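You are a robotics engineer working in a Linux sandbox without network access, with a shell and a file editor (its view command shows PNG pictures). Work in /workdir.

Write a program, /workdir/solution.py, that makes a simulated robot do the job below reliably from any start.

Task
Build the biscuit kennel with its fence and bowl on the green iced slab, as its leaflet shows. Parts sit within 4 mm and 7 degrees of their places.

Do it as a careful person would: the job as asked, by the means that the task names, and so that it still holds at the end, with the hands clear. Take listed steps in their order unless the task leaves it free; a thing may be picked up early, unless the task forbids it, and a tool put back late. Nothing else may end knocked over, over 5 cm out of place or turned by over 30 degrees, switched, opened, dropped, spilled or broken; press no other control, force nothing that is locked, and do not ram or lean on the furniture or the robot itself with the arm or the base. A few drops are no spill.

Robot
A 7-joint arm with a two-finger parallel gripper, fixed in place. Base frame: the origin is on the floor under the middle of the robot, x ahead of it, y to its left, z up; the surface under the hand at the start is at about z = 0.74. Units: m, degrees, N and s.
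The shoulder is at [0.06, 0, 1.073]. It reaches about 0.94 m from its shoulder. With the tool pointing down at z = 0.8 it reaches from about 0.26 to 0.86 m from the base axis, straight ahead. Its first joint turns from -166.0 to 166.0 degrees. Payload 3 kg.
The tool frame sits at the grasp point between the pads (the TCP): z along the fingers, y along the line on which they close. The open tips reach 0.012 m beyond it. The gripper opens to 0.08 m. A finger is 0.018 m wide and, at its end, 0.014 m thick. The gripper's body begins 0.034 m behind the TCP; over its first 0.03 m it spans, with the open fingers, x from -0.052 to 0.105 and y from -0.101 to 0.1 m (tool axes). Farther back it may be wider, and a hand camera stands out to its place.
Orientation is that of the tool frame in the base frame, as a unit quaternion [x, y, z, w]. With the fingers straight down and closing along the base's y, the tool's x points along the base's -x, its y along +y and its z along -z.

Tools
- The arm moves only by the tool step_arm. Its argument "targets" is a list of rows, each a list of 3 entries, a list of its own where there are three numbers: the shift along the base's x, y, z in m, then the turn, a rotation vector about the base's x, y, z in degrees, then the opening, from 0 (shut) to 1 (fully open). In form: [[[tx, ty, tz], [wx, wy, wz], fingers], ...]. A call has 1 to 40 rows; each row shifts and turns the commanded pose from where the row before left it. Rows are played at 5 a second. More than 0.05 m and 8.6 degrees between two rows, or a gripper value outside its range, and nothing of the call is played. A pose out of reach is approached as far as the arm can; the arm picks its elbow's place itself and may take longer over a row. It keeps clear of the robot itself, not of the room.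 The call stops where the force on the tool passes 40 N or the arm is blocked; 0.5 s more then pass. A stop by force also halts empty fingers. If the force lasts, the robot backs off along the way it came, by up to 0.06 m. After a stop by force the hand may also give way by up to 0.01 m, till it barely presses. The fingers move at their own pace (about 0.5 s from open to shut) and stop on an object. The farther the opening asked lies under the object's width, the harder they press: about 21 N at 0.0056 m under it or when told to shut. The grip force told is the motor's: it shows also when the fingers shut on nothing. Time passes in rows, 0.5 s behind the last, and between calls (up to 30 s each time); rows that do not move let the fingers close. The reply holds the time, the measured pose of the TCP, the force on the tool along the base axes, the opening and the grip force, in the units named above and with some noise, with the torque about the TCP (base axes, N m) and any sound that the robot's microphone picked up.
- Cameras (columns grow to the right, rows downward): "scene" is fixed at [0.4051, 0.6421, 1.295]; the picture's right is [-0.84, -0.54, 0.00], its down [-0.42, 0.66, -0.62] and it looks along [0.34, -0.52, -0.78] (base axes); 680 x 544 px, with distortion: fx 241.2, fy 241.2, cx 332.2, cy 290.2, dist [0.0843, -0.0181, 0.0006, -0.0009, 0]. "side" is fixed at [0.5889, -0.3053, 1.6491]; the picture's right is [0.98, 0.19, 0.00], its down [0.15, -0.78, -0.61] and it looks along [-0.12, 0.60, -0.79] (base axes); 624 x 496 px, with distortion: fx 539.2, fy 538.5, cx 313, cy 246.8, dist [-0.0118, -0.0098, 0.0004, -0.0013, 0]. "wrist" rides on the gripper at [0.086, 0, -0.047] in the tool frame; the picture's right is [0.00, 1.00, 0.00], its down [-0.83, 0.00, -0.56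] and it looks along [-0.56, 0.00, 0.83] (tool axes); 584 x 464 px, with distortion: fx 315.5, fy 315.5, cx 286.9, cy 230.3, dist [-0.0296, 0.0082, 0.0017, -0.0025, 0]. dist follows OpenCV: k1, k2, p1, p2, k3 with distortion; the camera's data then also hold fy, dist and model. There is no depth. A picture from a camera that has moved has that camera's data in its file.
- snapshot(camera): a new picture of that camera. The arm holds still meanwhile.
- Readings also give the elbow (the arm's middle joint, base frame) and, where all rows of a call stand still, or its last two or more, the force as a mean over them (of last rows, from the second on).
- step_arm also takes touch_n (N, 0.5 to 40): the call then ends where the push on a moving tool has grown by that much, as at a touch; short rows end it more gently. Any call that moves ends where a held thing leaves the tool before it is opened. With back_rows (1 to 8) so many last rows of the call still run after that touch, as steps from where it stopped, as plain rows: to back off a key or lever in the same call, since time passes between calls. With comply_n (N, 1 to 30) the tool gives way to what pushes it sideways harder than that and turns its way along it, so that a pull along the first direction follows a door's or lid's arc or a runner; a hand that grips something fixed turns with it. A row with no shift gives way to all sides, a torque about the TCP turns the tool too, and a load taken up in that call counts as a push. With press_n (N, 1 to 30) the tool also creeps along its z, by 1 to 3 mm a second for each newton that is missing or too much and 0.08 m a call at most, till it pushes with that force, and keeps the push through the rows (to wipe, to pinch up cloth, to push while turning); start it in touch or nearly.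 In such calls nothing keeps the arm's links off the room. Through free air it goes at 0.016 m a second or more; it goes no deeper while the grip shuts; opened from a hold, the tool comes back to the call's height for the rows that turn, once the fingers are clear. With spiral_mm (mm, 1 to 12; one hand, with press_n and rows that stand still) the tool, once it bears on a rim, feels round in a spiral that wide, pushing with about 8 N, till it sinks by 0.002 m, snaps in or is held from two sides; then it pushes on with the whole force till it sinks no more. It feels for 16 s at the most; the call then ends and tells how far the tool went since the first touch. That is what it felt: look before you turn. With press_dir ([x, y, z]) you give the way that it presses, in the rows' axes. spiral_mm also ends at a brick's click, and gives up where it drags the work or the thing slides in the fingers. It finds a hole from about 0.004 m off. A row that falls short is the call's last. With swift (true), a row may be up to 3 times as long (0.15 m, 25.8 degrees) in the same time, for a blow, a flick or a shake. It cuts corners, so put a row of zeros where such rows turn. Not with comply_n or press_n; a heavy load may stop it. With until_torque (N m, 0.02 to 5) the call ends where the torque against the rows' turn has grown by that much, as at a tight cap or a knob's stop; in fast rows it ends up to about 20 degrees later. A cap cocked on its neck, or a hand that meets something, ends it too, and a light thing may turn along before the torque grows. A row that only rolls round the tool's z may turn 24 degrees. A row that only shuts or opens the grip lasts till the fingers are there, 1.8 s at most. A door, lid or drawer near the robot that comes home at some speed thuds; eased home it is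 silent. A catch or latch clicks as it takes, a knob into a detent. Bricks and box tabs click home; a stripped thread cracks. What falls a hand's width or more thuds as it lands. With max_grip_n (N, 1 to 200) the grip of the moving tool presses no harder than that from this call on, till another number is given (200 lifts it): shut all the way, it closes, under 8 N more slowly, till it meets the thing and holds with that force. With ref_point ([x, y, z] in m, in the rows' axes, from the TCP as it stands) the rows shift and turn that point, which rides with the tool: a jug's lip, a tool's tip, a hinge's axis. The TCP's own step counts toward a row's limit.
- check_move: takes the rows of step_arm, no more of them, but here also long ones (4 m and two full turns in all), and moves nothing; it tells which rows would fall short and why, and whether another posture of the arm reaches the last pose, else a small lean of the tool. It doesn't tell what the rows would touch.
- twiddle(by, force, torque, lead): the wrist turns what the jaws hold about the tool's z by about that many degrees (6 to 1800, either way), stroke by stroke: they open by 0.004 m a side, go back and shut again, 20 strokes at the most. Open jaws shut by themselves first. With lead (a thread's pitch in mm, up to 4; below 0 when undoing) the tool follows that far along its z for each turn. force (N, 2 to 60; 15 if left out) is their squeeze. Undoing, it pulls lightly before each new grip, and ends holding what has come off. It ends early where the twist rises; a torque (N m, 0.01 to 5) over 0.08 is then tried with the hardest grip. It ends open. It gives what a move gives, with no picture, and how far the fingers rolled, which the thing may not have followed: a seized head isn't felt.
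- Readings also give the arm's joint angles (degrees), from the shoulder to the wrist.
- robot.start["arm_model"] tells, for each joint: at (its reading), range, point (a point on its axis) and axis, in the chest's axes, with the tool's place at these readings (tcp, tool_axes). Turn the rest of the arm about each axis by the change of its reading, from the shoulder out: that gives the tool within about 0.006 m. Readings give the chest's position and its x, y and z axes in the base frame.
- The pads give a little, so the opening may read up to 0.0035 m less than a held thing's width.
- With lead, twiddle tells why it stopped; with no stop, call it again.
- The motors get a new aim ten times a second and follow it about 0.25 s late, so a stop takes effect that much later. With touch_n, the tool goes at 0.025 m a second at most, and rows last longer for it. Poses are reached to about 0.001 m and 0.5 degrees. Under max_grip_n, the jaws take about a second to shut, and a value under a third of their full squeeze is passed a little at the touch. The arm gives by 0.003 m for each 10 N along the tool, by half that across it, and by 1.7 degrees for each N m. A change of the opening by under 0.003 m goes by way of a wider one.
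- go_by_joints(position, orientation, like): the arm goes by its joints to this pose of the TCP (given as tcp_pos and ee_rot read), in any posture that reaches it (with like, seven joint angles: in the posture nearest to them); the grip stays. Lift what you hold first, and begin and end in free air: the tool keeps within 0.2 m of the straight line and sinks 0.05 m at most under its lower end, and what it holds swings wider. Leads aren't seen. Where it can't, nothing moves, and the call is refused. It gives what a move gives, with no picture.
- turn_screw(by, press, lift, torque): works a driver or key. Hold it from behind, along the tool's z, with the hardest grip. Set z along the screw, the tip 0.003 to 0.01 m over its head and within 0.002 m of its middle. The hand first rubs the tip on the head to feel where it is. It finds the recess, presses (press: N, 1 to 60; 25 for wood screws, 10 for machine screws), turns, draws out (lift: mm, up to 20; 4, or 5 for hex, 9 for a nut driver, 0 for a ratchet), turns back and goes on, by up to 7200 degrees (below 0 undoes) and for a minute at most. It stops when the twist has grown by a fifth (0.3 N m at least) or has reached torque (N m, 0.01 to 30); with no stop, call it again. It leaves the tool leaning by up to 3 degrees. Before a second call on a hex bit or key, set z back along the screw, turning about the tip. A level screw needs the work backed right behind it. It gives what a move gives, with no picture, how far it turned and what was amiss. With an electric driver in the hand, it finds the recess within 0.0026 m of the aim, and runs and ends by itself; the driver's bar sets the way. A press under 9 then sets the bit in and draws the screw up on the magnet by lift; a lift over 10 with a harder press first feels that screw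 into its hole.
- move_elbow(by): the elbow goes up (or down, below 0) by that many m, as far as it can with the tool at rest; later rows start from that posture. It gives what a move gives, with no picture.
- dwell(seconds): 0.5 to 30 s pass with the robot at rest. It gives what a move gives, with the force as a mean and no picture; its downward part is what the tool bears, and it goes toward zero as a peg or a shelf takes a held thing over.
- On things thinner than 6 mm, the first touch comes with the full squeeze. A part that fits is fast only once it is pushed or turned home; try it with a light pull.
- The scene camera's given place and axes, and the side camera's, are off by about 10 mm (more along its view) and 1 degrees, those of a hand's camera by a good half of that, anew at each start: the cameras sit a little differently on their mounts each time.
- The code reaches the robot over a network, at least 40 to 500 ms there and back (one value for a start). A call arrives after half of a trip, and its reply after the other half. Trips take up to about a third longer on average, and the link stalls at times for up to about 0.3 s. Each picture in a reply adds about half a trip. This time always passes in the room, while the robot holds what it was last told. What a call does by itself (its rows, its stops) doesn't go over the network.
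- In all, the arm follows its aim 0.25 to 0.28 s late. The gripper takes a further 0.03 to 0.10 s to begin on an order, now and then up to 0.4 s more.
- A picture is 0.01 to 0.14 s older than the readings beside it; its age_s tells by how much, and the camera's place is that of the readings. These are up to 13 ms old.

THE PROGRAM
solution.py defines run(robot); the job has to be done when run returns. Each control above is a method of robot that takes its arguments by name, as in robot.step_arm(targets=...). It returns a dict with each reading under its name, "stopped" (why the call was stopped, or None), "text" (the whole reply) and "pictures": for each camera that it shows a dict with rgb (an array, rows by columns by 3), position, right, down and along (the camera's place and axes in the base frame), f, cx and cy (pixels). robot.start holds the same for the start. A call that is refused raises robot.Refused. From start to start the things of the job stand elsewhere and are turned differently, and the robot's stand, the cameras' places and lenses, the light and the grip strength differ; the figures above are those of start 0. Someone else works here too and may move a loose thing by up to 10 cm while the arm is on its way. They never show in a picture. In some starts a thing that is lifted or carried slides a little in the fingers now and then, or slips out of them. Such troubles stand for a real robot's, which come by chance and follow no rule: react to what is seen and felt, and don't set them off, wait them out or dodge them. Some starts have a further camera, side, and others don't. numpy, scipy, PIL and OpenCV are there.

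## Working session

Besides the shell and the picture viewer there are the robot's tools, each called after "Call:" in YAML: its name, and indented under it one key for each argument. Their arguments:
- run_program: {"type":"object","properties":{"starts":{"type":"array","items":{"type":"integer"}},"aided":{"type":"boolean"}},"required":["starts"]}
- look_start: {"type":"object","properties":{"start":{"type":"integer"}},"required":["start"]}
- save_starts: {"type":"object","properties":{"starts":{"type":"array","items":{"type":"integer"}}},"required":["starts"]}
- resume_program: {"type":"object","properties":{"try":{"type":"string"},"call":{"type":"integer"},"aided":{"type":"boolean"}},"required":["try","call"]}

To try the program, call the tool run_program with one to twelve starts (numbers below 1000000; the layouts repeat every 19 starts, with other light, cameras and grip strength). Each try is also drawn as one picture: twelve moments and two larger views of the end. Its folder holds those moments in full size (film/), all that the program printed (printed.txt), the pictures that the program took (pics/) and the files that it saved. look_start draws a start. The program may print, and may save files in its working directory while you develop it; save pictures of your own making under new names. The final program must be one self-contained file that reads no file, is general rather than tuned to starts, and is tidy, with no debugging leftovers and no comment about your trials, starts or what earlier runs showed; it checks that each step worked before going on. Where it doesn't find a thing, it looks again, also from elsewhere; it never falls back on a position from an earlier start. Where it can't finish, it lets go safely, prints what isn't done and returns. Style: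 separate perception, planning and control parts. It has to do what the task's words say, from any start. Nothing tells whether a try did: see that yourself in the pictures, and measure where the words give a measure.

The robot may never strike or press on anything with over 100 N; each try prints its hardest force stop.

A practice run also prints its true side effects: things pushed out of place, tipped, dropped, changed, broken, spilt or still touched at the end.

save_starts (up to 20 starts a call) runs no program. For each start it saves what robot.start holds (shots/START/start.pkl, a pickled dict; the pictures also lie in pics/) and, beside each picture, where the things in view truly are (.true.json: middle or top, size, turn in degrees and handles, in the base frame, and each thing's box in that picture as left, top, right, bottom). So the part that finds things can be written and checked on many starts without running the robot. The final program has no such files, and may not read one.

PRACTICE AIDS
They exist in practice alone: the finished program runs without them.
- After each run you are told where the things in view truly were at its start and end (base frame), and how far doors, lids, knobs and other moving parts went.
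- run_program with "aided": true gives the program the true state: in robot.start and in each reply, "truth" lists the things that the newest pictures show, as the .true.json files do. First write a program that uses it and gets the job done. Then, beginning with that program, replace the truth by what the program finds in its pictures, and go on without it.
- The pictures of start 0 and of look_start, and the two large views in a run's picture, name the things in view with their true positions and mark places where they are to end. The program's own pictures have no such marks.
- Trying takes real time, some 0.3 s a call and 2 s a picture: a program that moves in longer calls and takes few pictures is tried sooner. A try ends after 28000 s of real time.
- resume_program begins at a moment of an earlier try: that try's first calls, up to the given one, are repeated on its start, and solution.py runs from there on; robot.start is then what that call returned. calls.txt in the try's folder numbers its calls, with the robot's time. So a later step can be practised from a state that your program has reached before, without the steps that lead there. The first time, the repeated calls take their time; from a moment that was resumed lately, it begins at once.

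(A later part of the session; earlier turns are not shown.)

```bash
cd /workdir/dev; sed -n 1,340p src/20_perception.py
```

```text
# ======================================================================================================================
# Perception
# ======================================================================================================================

# Colours after white balance: ranges of hue, saturation and brightness, each as (none, full, full, none).
ANY = -999, -998, 998, 999
COLOURS = {
    'lawn': [((62, 74, 120, 130), (0.28, 0.4, 2, 3), (0.04, 0.08, 2, 3))],
    'mint': [((60, 80, 170, 190), (0.09, 0.17, 2, 3), (0.04, 0.08, 2, 3))],
    'biscuit': [((2, 9, 27, 32), (0.58, 0.7, 2, 3), (0.06, 0.12, 2, 3))],
    'cocoa': [((-15, -3, 21, 27), (0.3, 0.42, 2, 3), (0.03, 0.07, 0.5, 0.62))],
    'red': [((-30, -18, 5, 11), (0.4, 0.55, 2, 3), (0.18, 0.3, 2, 3))],
    'pink': [((-50, -38, -6, 2), (0.08, 0.16, 0.62, 0.72), (0.18, 0.28, 2, 3))],
    'carob': [(ANY, ANY, (-2, -1, 0.05, 0.1)), ((-25, -10, 20, 28), (0.12, 0.22, 2, 3), (-2, -1, 0.26, 0.4))],
    'white': [(ANY, (-2, -1, 0.24, 0.36), (0.12, 0.22, 2, 3))],
}
PART_COLOURS = 'mint', 'biscuit', 'cocoa', 'red', 'pink', 'carob'
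ICING_GAP = {'mint': 5, 'red': 11, 'biscuit': 4, 'cocoa': 6}      # width of the white stripes in a colour
DEBUG = False
FOUND, SURE, PLAIN = 0.35, 0.72, 0.92       # qualities from which a thing counts as seen, borne out, and beyond doubt


def disc(radius):
    return cv2.getStructuringElement(cv2.MORPH_ELLIPSE, (2 * radius + 1,) * 2)


def sample(image, pixels):
    flat = pixels.reshape(-1, 2).astype(np.float32)
    rows = np.pad(flat, ((0, -len(flat) % 256 + 256), (0, 0))).reshape(-1, 256, 2)
    values = cv2.remap(image, rows, None, cv2.INTER_LINEAR)
    return values.reshape(-1, *image.shape[2:])[:len(flat)].reshape(*pixels.shape[:-1], *image.shape[2:])


class View:
    """A picture without its distortion.  `given` is the camera's pose as the robot tells it, in the base frame."""

    def __init__(self, picture, opening=0.0, white=(1, 1, 1)):
        self.lens = np.array([[picture['f'], 0, picture['cx']], [0, picture.get('fy', picture['f']), picture['cy']],
                              [0, 0, 1]], float)
        self.size = picture['rgb'].shape[1::-1]
        source, _ = cv2.initUndistortRectifyMap(self.lens, np.array(picture.get('dist', np.zeros(5)), float), None,
                                                self.lens, self.size, cv2.CV_32FC2)
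        self.valid = ((source > 2) & (source < np.subtract(self.size, 3))).all(axis=2).astype(np.uint8)
        rgb = cv2.remap(picture['rgb'].astype(np.float32) / 255, source, None, cv2.INTER_CUBIC,
                        borderMode=cv2.BORDER_REPLICATE)
        self.rgb = cv2.GaussianBlur(rgb.clip(0, 1), (0, 0), 0.7) / np.float32(white)
        self.given = frame(np.array([picture['right'], picture['down'], picture['along']]).T,
                           np.array(picture['position']) * 1000)
        self.opening, self.shades = opening, {}
        self.camera = self.tool = None              # in the board frame, once that is known

    def project(self, points):
        """Pixels of points that are given in the camera's frame."""
        return points[..., :2] / np.maximum(points[..., 2:], 1) * np.diag(self.lens)[:2] + self.lens[:2, 2]

    def shows(self, pixels):
        return sample(self.valid, pixels) > 0

    def shade(self, colour, distance=None):
        """How much each pixel is of a colour.  With a distance, stripes that are seen from there are filled in."""
        gap = int(ICING_GAP.get(colour, 0) * self.lens[0, 0] / distance / 2 + 0.7) if distance else 0
        if (colour, gap) in self.shades:
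            return self.shades[colour, gap]
        if gap:
            shade = self.shade(colour)
            if colour == 'mint':
                lawn = cv2.morphologyEx(self.shade('lawn'), cv2.MORPH_OPEN, disc(gap + 1))
                shade = cv2.subtract(shade, cv2.multiply(cv2.dilate(lawn, disc(2)), 3))
            shade = cv2.morphologyEx(shade, cv2.MORPH_CLOSE, disc(gap))
        else:
            hue, saturation, value = cv2.split(cv2.cvtColor(self.rgb, cv2.COLOR_RGB2HSV))
            channels = np.where(hue > 270, hue - 360, hue), saturation, value
            shade = 255 * np.max([np.min([np.minimum(ramp(c, a, b), ramp(c, e, d))
                                          for c, (a, b, d, e) in zip(channels, ranges)], axis=0)
                                  for ranges in COLOURS[colour]], axis=0)
        self.shades[colour, gap] = shade.astype(np.uint8)
        return self.shades[colour, gap]

    def steep(self):
        """The pixels that look almost straight down, where a post's white top hides its stripes."""
        slopes = [(np.arange(n) - self.lens[k, 2]) / self.lens[k, k] for k, n in enumerate(self.size)]
        rays = np.dstack([*np.meshgrid(*slopes), np.ones(self.size[::-1])])
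        return -rays @ self.camera[2, :3] > 0.9 * np.linalg.norm(rays, axis=2)

    def covered(self, things, margin=0):
        """The pixels on which the things appear."""
        mask = np.zeros_like(self.valid)
        for thing in things:
            for solid in thing.kind.solids:
                corners = apply(inverse(self.camera) @ thing.pose, solid.corners)
                if corners[:, 2].min() > 10:
                    cv2.fillConvexPoly(mask, cv2.convexHull(self.project(corners).round().astype(np.int32)), 1)
        return cv2.dilate(mask, disc(margin)) > 0

    def hides(self, points, things):
        return hidden(self.camera[:3, 3], points, things + fingers(self.tool, self.opening))


def hidden(eye, points, things):
    """Which of the points lie behind the things, seen from the eye."""
    behind = np.zeros(len(points), bool)
    for thing in things:
        local = inverse(thing.pose)
        start = apply(local, eye)
        rays = apply(local, points) - start
        span = np.linalg.norm(rays, axis=1)
        rays /= span[:, None]
        for solid in thing.kind.solids:
            middle = solid.middle - start
            near = np.flatnonzero(~behind & (middle @ middle - (rays @ middle) ** 2 < solid.radius ** 2))
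            if len(near):
                slope = rays[near] @ solid.planes[:, :3].T + 1e-9
                cross = -(solid.planes[:, :3] @ start + solid.planes[:, 3] + 0.1) / slope
                enter = np.where(slope < 0, cross, 0).max(axis=1)
                leave = np.where(slope > 0, cross, np.inf).min(axis=1)
                behind[near] = np.minimum(leave, span[near] - 1.5) > enter
    return behind


@dataclass
class Edges:
    """Points on a thing's outline in one view, and where the picture has an edge for each."""
    points: np.ndarray              # in the thing's frame
    normals: np.ndarray             # outward, in the picture
    pixels: np.ndarray
    weights: np.ndarray             # zero where there is none


def outline(view, kind, pose):
    """Points along the outline of a thing at a pose in the camera's frame, with their normals and their solids."""
    covered, found = {}, []
    for number, solid in enumerate(kind.solids):
        corners = apply(pose, solid.corners)
        if corners[:, 2].min() < 10:
            continue
        pixels = view.project(corners)
        start = cv2.convexHull(pixels.astype(np.float32), returnPoints=False)[:, 0]
        end = np.roll(start, -1)
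        mask = covered.setdefault(solid.group, np.zeros_like(view.valid))
        cv2.fillConvexPoly(mask, np.round(pixels[start] * 16).astype(np.int32), 1, shift=4)
        sides = pixels[end] - pixels[start]
        spans = np.linalg.norm(sides, axis=1)
        marks = np.r_[0, np.cumsum(spans)]
        along = np.arange(1.25, marks[-1], 2.5)
        side = np.searchsorted(marks, along) - 1
        share = (along - marks[side]) / spans[side]
        near, far = share * corners[start[side], 2], (1 - share) * corners[end[side], 2]
        share = (near / (near + far))[:, None]
        points = solid.corners[start[side]] * (1 - share) + solid.corners[end[side]] * share
        found.append(np.c_[points, sides[side, ::-1] * (1, -1) / spans[side, None], np.full(len(side), number)])
    found = np.vstack(found + [np.zeros((0, 6))])
    points, normals, numbers = found[:, :3], found[:, 3:5], found[:, 5].astype(int)
    pixels = view.project(apply(pose, points))
    keep = view.shows(pixels + 3 * normals) & view.shows(pixels - 3 * normals)
    groups = np.array([solid.group for solid in kind.solids])[numbers]
    for group, mask in covered.items():
        keep &= (groups != group) | (sample(mask, pixels + 2 * normals) == 0)
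    return points[keep], normals[keep], numbers[keep]


def find_edges(view, thing, pose, reach, others):
    """For each visible point of the outline, the best edge within `reach` mm that has the right colour inside it."""
    kind = thing.kind
    points, normals, numbers = outline(view, kind, pose)
    visible = ~view.hides(apply(view.camera @ pose, points), others + [Thing(kind, view.camera @ pose)])
    points, normals, numbers = points[visible], normals[visible], numbers[visible]
    distance = length(apply(pose, kind.middle))
    steps = int(2 * max(reach * view.lens[0, 0] / distance, 2))
    offsets = np.arange(-steps - 8, steps + 9) / 2
    pixels = view.project(apply(pose, points))
    lines = pixels[:, None] + offsets[:, None] * normals[:, None]
    aside = normals[:, None, ::-1] * (1, -1)
    left, right = sample(view.rgb, lines + aside), sample(view.rgb, lines - aside)
    profile = (left + right) / 2
    brightness = 0.25 + profile[:, 1:-1].max(axis=2)
    rise = np.linalg.norm(profile[:, 2:] - profile[:, :-2], axis=2)
    slant = np.linalg.norm(left - right, axis=2)[:, 1:-1] / 2
    shade = np.zeros(lines.shape[:2], np.float32)
    colours = np.array([solid.colour for solid in kind.solids])[numbers]
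    for colour in set(colours):
        shade[colours == colour] = sample(view.shade(colour, distance), lines[colours == colour]) / 255
    if kind.colour != 'lawn':
        shade[colours == 'white'] *= 1 - sample(view.shade(kind.colour, distance), lines[colours == 'white']) / 255
    at = np.arange(8, len(offsets) - 8)
    inside = np.mean([shade[:, at - k] for k in (3, 5, 7)], axis=0)
    outside = np.mean([shade[:, at + k] for k in (3, 5, 7)], axis=0)
    before, peak, after = rise[:, at - 2], rise[:, at - 1], rise[:, at]
    strength = ramp(peak / brightness[:, at - 1], 0.015, 0.1) + peak
    contrast = inside * (1 - (0.65 if reach <= 2 else 0.95) * outside)
    aligned = ramp(slant[:, at - 1] / (peak + 1e-6), 0.8, 0.4)
    score = strength * contrast * aligned * (peak >= before) * (peak > after)
    rows, best = np.arange(len(points)), (score * (1 - 0.4 * (offsets[at] / (steps / 2)) ** 2)).argmax(axis=1)
    before, peak, after = before[rows, best], peak[rows, best], after[rows, best]
    shift = offsets[at][best] + (0.25 * (before - after) / np.minimum(before - 2 * peak + after, -1e-6)).clip(-0.5, 0.5)
    return Edges(points, normals, pixels + shift[:, None] * normals, ramp(score[rows, best], 0.05, 0.6))


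def misfit(view, edges, pose):
    return ((view.project(apply(pose, edges.points)) - edges.pixels) * edges.normals).sum(axis=1)


def adjust(thing, views, seen_at, spread, reaches, others):
    """The numbers x, each within about its spread of zero, for which the poses seen_at(view, x) match the pictures."""
    x, prior = np.zeros(len(spread)), np.diag(1 / np.square(spread, dtype=float))
    for reach in reaches:
        found = [find_edges(view, thing, seen_at(view, x), reach, others) for view in views]
        weights = np.concatenate([edges.weights * 30 / (30 + edges.weights.sum()) for edges in found])
        scale = np.concatenate([np.full(len(edges.weights), max(0.6, 0.3 * reach * view.lens[0, 0] / length(
            apply(seen_at(view, x), thing.kind.middle)))) for view, edges in zip(views, found)])

        def errors(values):
            return np.concatenate([misfit(view, edges, seen_at(view, values)) for view, edges in zip(views, found)])

        start, error = x, errors(x)
        slopes = np.array([errors(x + step) - error for step in np.eye(len(x)) * 0.01]).T / 0.01
        for _ in range(6):
            trust = weights / (1 + ((error + slopes @ (x - start)) / scale) ** 2) ** 2 / (1.5 * scale) ** 2
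            weighted = slopes.T * trust
            x = start - np.linalg.solve(weighted @ slopes + prior, weighted @ error + prior @ start)
    return x


def colouring(thing, views, others):
    """For the points of the thing's body that the views can see, how much they show its colour."""
    core, others, shades = apply(thing.pose, thing.kind.core), others + [Thing(thing.kind.trim, thing.pose)], [[]]
    for view in views:
        pixels = view.project(apply(inverse(view.camera), core))
        shade = view.shade(thing.kind.colour, length(thing.middle - view.camera[:3, 3]))
        shades.append(sample(shade, pixels[view.shows(pixels) & ~view.hides(core, others)]) / 255)
    return np.concatenate(shades)


def judge(thing, views, others, slack=0.6):
    """How well the pictures show the thing at its pose: by its colour, and by edges along all sides of its outline."""
    edged, counts = [0], [0.01]
    for view in views:
        pose = inverse(view.camera) @ thing.pose
        edges = find_edges(view, thing, pose, 2, others)
        limit = np.maximum(1.2, slack * view.lens[0, 0] / apply(pose, edges.points)[:, 2])
        met = edges.normals[(edges.weights > 0.1) & (abs(misfit(view, edges, pose)) < limit)]
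        edged.append(np.trace(np.linalg.solve(edges.normals.T @ edges.normals + np.eye(2), met.T @ met)) / 2)
        counts.append(len(edges.weights))
    coloured = colouring(thing, views, others)
    usual = {POST: 0.5, STICK: 0.4}.get(thing.kind, 0.75)           # white stripes hardly show on the white board
    return float(coloured.sum() / (len(coloured) + 3) * np.average(edged, weights=counts) / usual)


def supported(thing, others):
    """Whether the thing could rest at its pose: not sunk into the ground, and borne on all sides of its middle."""
    cloud = apply(thing.pose, thing.kind.cloud)
    gaps = np.min([cloud[:, 2] - TABLE] + [other.distance(cloud) for other in others], axis=0)
    feet = cloud[gaps < 3, :2] - apply(thing.pose, thing.kind.core).mean(axis=0)[:2]
    sunk = np.mean(cloud[:, 2] < ground(*cloud[:, :2].T) - 3)
    return sunk < 0.05 and (feet @ lathe([(1, 0)])[:, :2].T).max(axis=0, initial=-99).min() > -3


def borrowed(thing, views, others):
    """The share of a thing's picture in which its colour may as well be that of one of the others."""
    alike = [other for other in others if other.kind.colour == thing.kind.colour]
    core = apply(thing.pose, thing.kind.core)
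    return np.mean([sample(np.uint8(view.covered(alike)), view.project(apply(inverse(view.camera), core))).mean()
                    for view in views] or [0])


def mouth_up(bowl, views):
    """The bowl, turned so that its z axis leaves its mouth: the end that looks much darker inside than at its rim."""
    if bowl.pose[2, 2] < 0:
        bowl = Thing(BOWL, bowl.pose @ about(BOWL.middle, OVERTURNED), bowl.quality)
    rim, mouth = lathe([(13.6, 18), (14.2, 18)]), lathe([(4, 18), (8, 18)])
    votes = 0
    for view, side in itertools.product(views, (1, -1)):
        pose = inverse(view.camera) @ bowl.pose @ (UPRIGHT if side > 0 else about(BOWL.middle, OVERTURNED))
        if angle_between(pose[:3, 2], -pose[:3, 3]) < 60:
            inner, outer = (np.median(sample(view.rgb, view.project(apply(pose, ring)))) for ring in (mouth, rim))
            votes += side * (1 if inner < 0.5 * outer + 0.004 else -1)
    return bowl if votes >= 0 else Thing(BOWL, bowl.pose @ about(BOWL.middle, OVERTURNED), bowl.quality)


def settled(thing):
    """Takes the noise out of the tilt of a thing that rests in one of its usual ways."""
    kind, pose = thing.kind, thing.pose
    if kind.round and abs(pose[2, 2]) < 0.7:
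        across = unit(np.cross((0, 0, 1), pose[:3, 2]))
        pose = frame(np.c_[np.cross(across, pose[:3, 2]), across, pose[:3, 2]], pose[:3, 3])
    for rest, flip in itertools.product(kind.rests + kind.stands[1:2], [UPRIGHT] + kind.flips):
        up = pose[:3, :3] @ (rest @ flip)[2, :3]
        if angle_between(up, (0, 0, 1)) < min(5, 150 / kind.radius):
            pose = about(thing.middle, swing(up, (0, 0, 1))) @ pose
    return Thing(kind, pose, thing.quality)


def refine(thing, views, others, spread=(6, 6, 3, 4, 4, 6), reaches=None, pivot=None, slack=0.6):
    """The thing at the pose near its own that fits the views best.  The spread is given in the pivot's axes."""
    pivot = move(*thing.middle) if pivot is None else pivot
    rest, reaches = inverse(pivot) @ thing.pose, reaches or (3 + thing.kind.radius / 8, 6, 4, 2, 1.5)
    x = adjust(thing, views, lambda view, x: inverse(view.camera) @ pivot @ twist(x) @ rest, spread, reaches, others)
    # The stick's stripes hold the fit wherever it starts along its axis, so the places along there are compared.
    slides = np.linspace(-12, 12, 21) if thing.kind is STICK else [0]
    fits = [Thing(thing.kind, pivot @ twist(x) @ rest @ move(z=slide)) for slide in slides]
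    for fit in fits:
        fit.quality = judge(fit, views, others, slack)
    return max(fits, key=lambda fit: fit.quality)


class Votes:
    """For each cell of the space over the table, what the views say about its colour."""
    CELL, LOW, SHAPE = 3.0, np.array([-444.0, -228.0, TABLE]), (310, 146, 52)

    def __init__(self, views, known):
        self.counts, self.known = np.zeros((*self.SHAPE[::-1], len(PART_COLOURS) + 3), np.uint8), known
        for view in views:
            taken = view.covered(known, 2)
            shades = [(view.shade(colour, view.camera[2, 3] * (0.5 if colour in ('biscuit', 'cocoa') else 1)) > 127)
                      for colour in PART_COLOURS]
            bare = ~np.any(shades, axis=0) & ~taken
            labels = np.dstack([shade & ~taken for shade in shades] + [~bare, bare, bare & ~view.steep()])
            labels = labels * (view.valid * ~view.covered(fingers(view.tool, view.opening)))[..., None]
            grid = view.lens @ (inverse(view.camera) @ move(*self.LOW))[:3] * (self.CELL, self.CELL, self.CELL, 1)
            for z in range(self.SHAPE[2]):
                plane = np.c_[grid[:, :2], grid[:, 2] * z + grid[:, 3]]
                self.counts[z] += cv2.warpPerspective(labels, plane, self.SHAPE[:2],
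                                                      flags=cv2.INTER_NEAREST | cv2.WARP_INVERSE_MAP)

    def cells(self, points):
        """The cells in which points lie, counted from a border of one cell around the space."""
        return np.round((points - self.LOW) / self.CELL + 1).astype(int).clip(0, np.add(self.SHAPE, 1))

    @cached_property
    def tops(self):
        """For each column of cells, the height of the known things around it."""
        tops = np.zeros(np.add(self.SHAPE, 2)[1::-1], np.float32)
        for thing in [SLAB] + self.known:
            points = apply(thing.pose, thing.kind.cloud)
            x, y, _ = self.cells(points).T
            np.maximum.at(tops, (y, x), points[:, 2])
        return cv2.dilate(tops, disc(2))

    def filled(self, colour):
```

```bash
cd /workdir/dev; sed -n 341,660p src/20_perception.py
```

```text
        """The share of the views that see the colour in a cell.  One that sees another part there counts little."""
        own, parts, bare = (self.counts[..., n].astype(np.float32)
                            for n in (PART_COLOURS.index(colour), -3, -1 if colour == 'mint' else -2))
        return own / (own + 0.2 * (parts - own) + (2 if colour in ('mint', 'red', 'carob') else 6) * bare + 1)

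    def resting(self, kind, rests, count):
        """The likeliest poses of things of a kind that rest in these ways, on the ground or on a holder."""
        filled = self.filled(kind.colour)
        rows, columns = np.nonzero(cv2.dilate(filled.max(axis=0), disc(2)) > 0.4)
        flat = self.LOW[:2] + self.CELL * np.c_[columns, rows]
        filled = np.pad(filled, 32)
        strides = np.array(filled.strides[::-1]) // filled.itemsize
        filled = filled.ravel()
        found = []
        for rest, lift in itertools.product(rests, (0, 7)):
            floor = apply(rest, kind.corners - kind.middle)[:, 2].min()
            places = np.c_[flat, ground(*flat.T) + lift - floor]
            cells = (np.round((places - self.LOW) / self.CELL).astype(int) + 32) @ strides
            span = 1 if kind.round and rest is UPRIGHT else 360 if rest is not UPRIGHT else 180
            for heading in np.arange(0, span, min(30, 400 / kind.radius)):
                turned = turn(z=heading) @ rest
                core, halo = (np.round(apply(turned, points - kind.middle) / self.CELL).astype(int) @ strides
                              for points in (kind.core, kind.halo))
                halo = halo[apply(turned, kind.halo - kind.middle)[:, 2] > floor]
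                likely = np.arange(len(cells))
                for some_core in (core[:4], core[:16]):
                    likely = likely[filled[cells[likely, None] + some_core].mean(axis=1) > 0.25]
                scores = (filled[cells[likely, None] + core].mean(axis=1)
                          - filled[cells[likely, None] + halo].mean(axis=1))
                found += [(score, places[cell], turned) for score, cell in zip(scores, likely) if score > 0.12]
        return self.best(kind, found, count, 0.4 * kind.radius + 6, 180)

    def tumbled(self, kind, count):
        """The likeliest poses of a thing that may lie in any way, found by improving many chance poses."""
        filled, chance = self.filled(kind.colour), np.random.default_rng(0)
        cells = (self.LOW + self.CELL * lattice((0, 0, 0), np.subtract(self.SHAPE, 1), 1).astype(np.float32))
        filled[(cells[:, 2] < ground(cells[:, 0], cells[:, 1]) - 1).reshape(self.SHAPE).T] = -1
        odds = np.maximum(filled.T.ravel() - 0.3, 0).astype(float) ** 4 + 1e-15
        filled, probes = np.pad(filled, 1, constant_values=-1), np.vstack([kind.core, kind.halo]) - kind.middle

        def score(places, axes):
            points = places[:, None] + probes @ axes.transpose(0, 2, 1)
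            x, y, z = self.cells(points).T
            inside, outside = np.split(filled[z, y, x], [len(kind.core)])
            afloat = (points[..., 2].T - self.tops[y, x])[:len(kind.core)].min(axis=0)
            return inside.mean(axis=0) - outside.clip(0).mean(axis=0) - 0.5 * ramp(afloat, 8, 40)

        places = cells[chance.choice(len(cells), 600, p=odds / odds.sum())].astype(float)
        axes = Rotation.from_quat(chance.normal(size=(len(places), 4))).as_matrix()
        scores = score(places, axes)
        for size in np.geomspace(0.5, 0.03, 120):
            moved = places + chance.normal(size=places.shape) * size * kind.radius * 0.3
            turned = Rotation.from_rotvec(chance.normal(size=places.shape) * size * 0.7).as_matrix() @ axes
            trial = score(moved, turned)
            better = trial > scores
            places[better], axes[better], scores[better] = moved[better], turned[better], trial[better]
        found = [(score, place, frame(turned, (0, 0, 0))) for score, place, turned in zip(scores, places, axes)]
        return self.best(kind, found, count, 10, 15)

    def best(self, kind, found, count, distance, angle):
        """Of poses given as score, middle and turn, the best that differ by the distance or the angle."""
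        tried, chosen = [], []
        for score, place, turned in sorted(found, key=lambda entry: -entry[0])[:4000]:
            guess = Thing(kind, move(*place) @ turned @ move(*-kind.middle), score)
            if all(length(place - other) > distance or angle < 180 and guess.off(pose)[1] > angle
                   for other, pose in tried):
                tried.append((place, guess.pose))
                chosen += [guess] * (not any(overlap(guess, thing) for thing in self.known))
            if len(chosen) == count or score < 0.12:
                break
        return chosen


def overlap(one, other):
    """Whether two things take up the same room."""
    inside = other.distance(apply(one.pose, one.kind.core)) < 1
    return inside.mean() > 0.15 or length(one.middle - other.middle) < 8


def in_the_way(thing, others):
    """Those of the other things that are in a thing's place or over it, the highest first."""
    column = np.vstack([apply(move(z=z) @ thing.pose, some(thing.kind.cloud, 600)) for z in range(0, 140, 3)])
    met = [other for other in others if length((other.middle - thing.middle)[:2]) < 160
           and other.distance(column).min() < -2]
    return sorted(met, key=lambda other: -other.middle[2])


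def views_of(thing, views, others, count=4):
    """The views that show the most of a thing."""
    core = apply(thing.pose, thing.kind.core[:30])
    others = others + [Thing(thing.kind.trim, thing.pose)]

    def worth(view):
        points = apply(inverse(view.camera), core)
        shown = view.shows(view.project(points))
        return (shown & ~view.hides(core, others)).mean() / length(points.mean(axis=0)) if shown.any() else 0

    ranked = sorted(((worth(view), view) for view in views), key=lambda entry: -entry[0])
    return [view for value, view in ranked[:count] if value > 0]


class Stocktaking:
    """Works out from a set of views where the parts of the kit are, given what was known before."""

    def __init__(self, views, seats):
        self.views, self.seats, self.kit, self.found = views, seats, [seat.kind for seat in seats], []

    def wants(self, kind):
        """How many more things of a kind there are.  The two gables are told apart at the end."""
        kinds = GABLES if kind in GABLES else (kind,)
        return sum(other in kinds for other in self.kit) - sum(thing.kind in kinds for thing in self.found)

    def admits(self, thing):
        return self.wants(thing.kind) > 0 and not any(overlap(thing, other) for other in self.found)

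    def fit(self, guess, others, spread=(6, 6, 3, 4, 4, 6)):
        """The guess, fitted to the views that show it best.  A pose in which nothing could rest counts less."""
        others = [BOARD, SLAB] + others
        views = views_of(guess, self.views, others)
        thing = settled(refine(guess, views, others, spread)) if views else Thing(guess.kind, guess.pose, 0)
        if thing.kind in GABLES:
            thing.quality = max(judge(Thing(kind, thing.pose), views, others) for kind in GABLES)
        if thing.kind is BOWL:
            thing = mouth_up(thing, views)
        thing.quality *= 1 if supported(thing, others) else 0.7
        if DEBUG == 2: print('   ', round(guess.quality, 2), show(thing), supported(thing, others))
        return thing

    def check(self, known):
        """Takes over the known things that the views bear out or can't see, and returns the doubtful ones.

        A seated part has been measured from close by, so it takes plain evidence to overturn that.  One that lies
        under other seated parts hardly shows, and is borne out by them.
        """
        seated = [thing for seat in self.seats[::-1] for thing in known if seat.takes(thing)]
        doubtful = []
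        for thing in seated + [thing for thing in known if thing not in seated]:
            others = [BOARD, SLAB] + without(known, thing)
            views = views_of(thing, self.views, others)
            coloured = colouring(thing, views, others)
            if len(coloured) < len(thing.kind.core):
                self.found.append(thing)
                continue
            old = judge(thing, views, others, slack=1.2 if thing in seated else 0.6)
            new = self.fit(thing, without(known, thing))
            if DEBUG == 2: print('      known', round(old, 2), round(coloured.mean(), 2), len(coloured))
            if thing in seated and (old > FOUND or in_the_way(thing, [t for t in self.found if t in seated])):
                self.found.append(new if new.quality > max(PLAIN, old + 0.3) else thing)
            elif max(old, new.quality) > SURE:
                self.found.append(new if new.quality > old + 0.15 else thing)
            elif coloured.mean() > 0.5:
                doubtful += [new, Thing(thing.kind, thing.pose, max(old + 0.15, 0.5))]
        return doubtful

    def seek(self, guesses_of, spread):
        """Takes in the new things that are beyond doubt, and returns the doubtful ones."""
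        kinds, doubtful = [kind for kind in dict.fromkeys(self.kit) if self.wants(kind)], []
        if kinds:
            votes = Votes(self.views, list(self.found))
            for guess in sorted((g for kind in kinds for g in guesses_of(votes, kind)), key=lambda g: -g.quality):
                if self.admits(guess):
                    thing = self.fit(guess, self.found, spread)
                    upright = thing.pose[2, :3] @ thing.kind.rests[0][2, :3] > 0.998
                    if upright:
                        thing.quality += 0.1
                    else:
                        thing.quality *= 1 - borrowed(thing, views_of(thing, self.views, self.found), self.found) / 2
                    (self.found if upright and thing.quality > PLAIN and self.admits(thing) else doubtful).append(thing)
        return doubtful

    def tell_gables_apart(self, known):
        """A gable that has not moved keeps its kind.  Of the others, the one that looks more open has the doorway."""
        def openness(thing):
            others = [BOARD, SLAB] + without(self.found, thing)
            closed, doorway = (judge(Thing(kind, thing.pose), views_of(thing, self.views, others), others)
                               for kind in GABLES)
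            return doorway - closed

        gables, kinds = [thing for thing in self.found if thing.kind in GABLES], [k for k in GABLES if k in self.kit]
        for thing, old in itertools.product(list(gables), known):
            if old.kind in kinds and thing in gables and overlap(thing, old):
                thing.kind = old.kind
                gables.remove(thing)
                kinds.remove(old.kind)
        gables.sort(key=openness)
        if len(gables) == 1 and openness(gables[0]) > 0:
            kinds.reverse()
        for thing, kind in zip(gables, kinds):
            thing.kind = kind

    def take(self, known):
        """First the things known before, then those that stand as they should, then those that lie in other ways.

        A part that has fallen into a seat is half hidden by its neighbours, and is looked for there by name.
        """
        def upright(votes, kind):
            return votes.resting(kind, kind.rests[:1], 4 + 2 * self.wants(kind))

        def fallen(votes, kind):
            return votes.resting(kind, kind.rests[1:], 3) + votes.tumbled(kind, 4 + 3 * self.wants(kind))

        doubtful = self.check(known) + self.seek(upright, (6, 6, 3, 4, 4, 6)) + self.seek(fallen, (6, 6, 6, 10, 10, 10))
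        guesses = [Thing(seat.kind, seat.pose) for seat in self.seats] * bool(known)
        fits = [self.fit(guess, self.found) for guess in guesses if self.admits(guess)]
        doubtful += [thing for thing in fits if thing.quality > 0.5]
        for thing in sorted(doubtful, key=lambda thing: -thing.quality):
            if thing.quality > FOUND and self.admits(thing):
                self.found.append(thing)
        self.tell_gables_apart(known)
        return self.found


def refine_held(held, view, others):
    """The thing in the fingers, with its pose in the tool frame.

    It may have slid or swung between the pads.  The smallest such change that fits about as well as any is taken.
    """
    def fit(pose):
        return refine(Thing(held.kind, pose), [view], others, spread, (5, 3, 3, 2, 1.5, 1), view.tool, slack=1.2)

    spread = 3 if held.kind is STICK else 0.4, 1, 1.5, 0.7, 1.5, 2 if held.kind is ROOF else 0.7
    slid = [move(z=slide) for slide in (*np.arange(2.5, 26, 2.5), -3, -6)]
    swung = [move(z=slide) @ turn(y=way * tip) for tip in (8, 15, 23, 34) for slide in (0, 6) for way in (1, -1)]
    seen = fit(view.tool @ held.pose)
    for changes, enough, gain in ((slid, PLAIN, 0.2), (swung, SURE, 0.3)):
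        if seen.quality < enough:
            fits = [fit(view.tool @ change @ held.pose) for change in changes]
            best = max(other.quality for other in fits)
            if best > seen.quality + gain:
                first = next(other for other in fits if other.quality > 0.87 * best)
                again = fit(first.pose)
                seen = again if again.quality > 0.87 * first.quality else first
    return Thing(held.kind, inverse(view.tool) @ seen.pose, seen.quality)


def spot_slab(view, height):
    """The rough pose of the board in the base frame, if the view shows the slab lying at about that height."""
    cell, low, size = 3.0, np.array([-200.0, -1000.0, height]), (450, 667)
    plane = view.lens @ (inverse(view.given) @ move(*low))[:3, [0, 1, 3]] * (cell, cell, 1)
    green = cv2.warpPerspective(view.shade('lawn') * view.valid, plane, size, flags=cv2.WARP_INVERSE_MAP) > 127
    green &= lattice((0, 0), np.subtract(size, 1), 1).reshape(*size, 2).transpose(1, 0, 2) @ plane[2, :2] > -plane[2, 2]
    best = None
    for contour in cv2.findContours(green.astype(np.uint8), cv2.RETR_EXTERNAL, cv2.CHAIN_APPROX_SIMPLE)[0]:
        middle, sides, heading = cv2.minAreaRect(contour)
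        off = abs(np.log((np.sort(sides)[::-1] + 1) * cell / LAWN_SIZE)).max()
        off += max(0.0, 0.75 - cv2.contourArea(contour) / (np.prod(sides) + 1))
        if off < 0.3 and (best is None or off < best[0]):
            best = off, low + (*np.multiply(middle, cell), 0), heading + 90 * (sides[1] > sides[0])
    if best is None:
        return None
    _, place, heading = best
    heading += 180 * (abs(wrap(heading + 90 - bearing(place))) > 90)        # the leaflet stands on the far side
    return move(*place) @ turn(z=heading) @ move(-LAWN_MIDDLE[0], -LAWN_MIDDLE[1], -LAWN)


class Eye:
    """The wrist camera, with what has been learnt about its mount and its colours."""

    def __init__(self, robot, arm):
        self.robot, self.arm = robot, arm
        self.mounts, self.mount_error, self.white = [], np.eye(4), np.ones(3)

    def look(self):
        view = View(self.robot.snapshot(camera='wrist')['pictures']['wrist'], self.arm.opening, self.white)
        self.mounts.append(inverse(self.arm.reading) @ view.given)
        return self.locate(view)

    def locate(self, view):
        mount = np.median(self.mounts, axis=0)
        given = inverse(self.arm.reach.board) @ view.given
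        view.camera, view.tool = given @ self.mount_error, given @ inverse(frame(mount[:3, :3], mount[:3, 3]))
        return view

    def balance(self, views):
        """Takes the bare board around the slab for white."""
        flat = lattice((-200, -90), (170, 150), 6)
        board = np.c_[flat, np.zeros(len(flat))][off_slab(*flat.T) > 5]
        pixels = [view.project(apply(inverse(view.camera), board)) for view in views]
        rgb = np.vstack([sample(view.rgb, p[view.shows(p)]) for view, p in zip(views, pixels)])
        top = rgb.max(axis=1)
        tint = np.median(rgb[(rgb.min(axis=1) > 0.65 * top) & (top > 0.4) & (top < 0.97)], axis=0)
        self.white = self.white * tint / tint.mean()
        for view in views:
            view.rgb, view.shades = view.rgb / np.float32(tint / tint.mean()), {}

    def follow_slab(self, views, things):
        """Moves the board frame along if the views show that the slab has been shifted.  Returns the shift."""
        before = judge(SLAB, views, things)
        if before > PLAIN:
            return np.eye(4)
        seen = refine(SLAB, views, things, (5, 5, 0.01, 0.01, 0.01, 3), (12, 8, 6, 4, 2, 1.5))
        if seen.quality < FOUND:
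            rough = refine(Thing(BARE_SLAB, np.eye(4)), views, [], (20, 20, 0.01, 0.01, 0.01, 5), (40, 25, 15, 8, 4))
            things = [Thing(t.kind, rough.pose @ t.pose) if off_slab(*t.middle[:2]) < 0 else t for t in things]
            seen = refine(Thing(SLAB.kind, rough.pose), views, things, (5, 5, 0.01, 0.01, 0.01, 3), (8, 6, 4, 2, 1.5))
        if seen.quality < max(0.6, before + 0.2):
            return np.eye(4)
        if DEBUG: print('   SLAB MOVED', difference(np.eye(4), seen.pose), before, seen.quality)
        self.arm.reach.board = self.arm.reach.board @ seen.pose
        for view in views:
            self.locate(view)
        return seen.pose

    def calibrate(self, views):
        """Finds the board's pose and the camera's mount from views of the slab.  Tells how well they then fit."""
        def seen_at(view, x):
            return inverse(view.camera @ twist(x[6:])) @ twist(x[:6])

        spread = (20, 20, 20, 0.01, 0.01, 5) + (8, 8, 10, 1, 1, 1)
        for kind, reaches in ((BARE_SLAB, (30, 15, 8, 4)), (SLAB.kind, (5, 3, 2, 1.5, 1.5))):
            x = adjust(Thing(kind, np.eye(4)), views, seen_at, spread, reaches, [])
            self.arm.reach.board = self.arm.reach.board @ twist(x[:6])
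            self.mount_error = self.mount_error @ twist(x[6:])
            for view in views:
                self.locate(view)
        return judge(SLAB, views, [])
```

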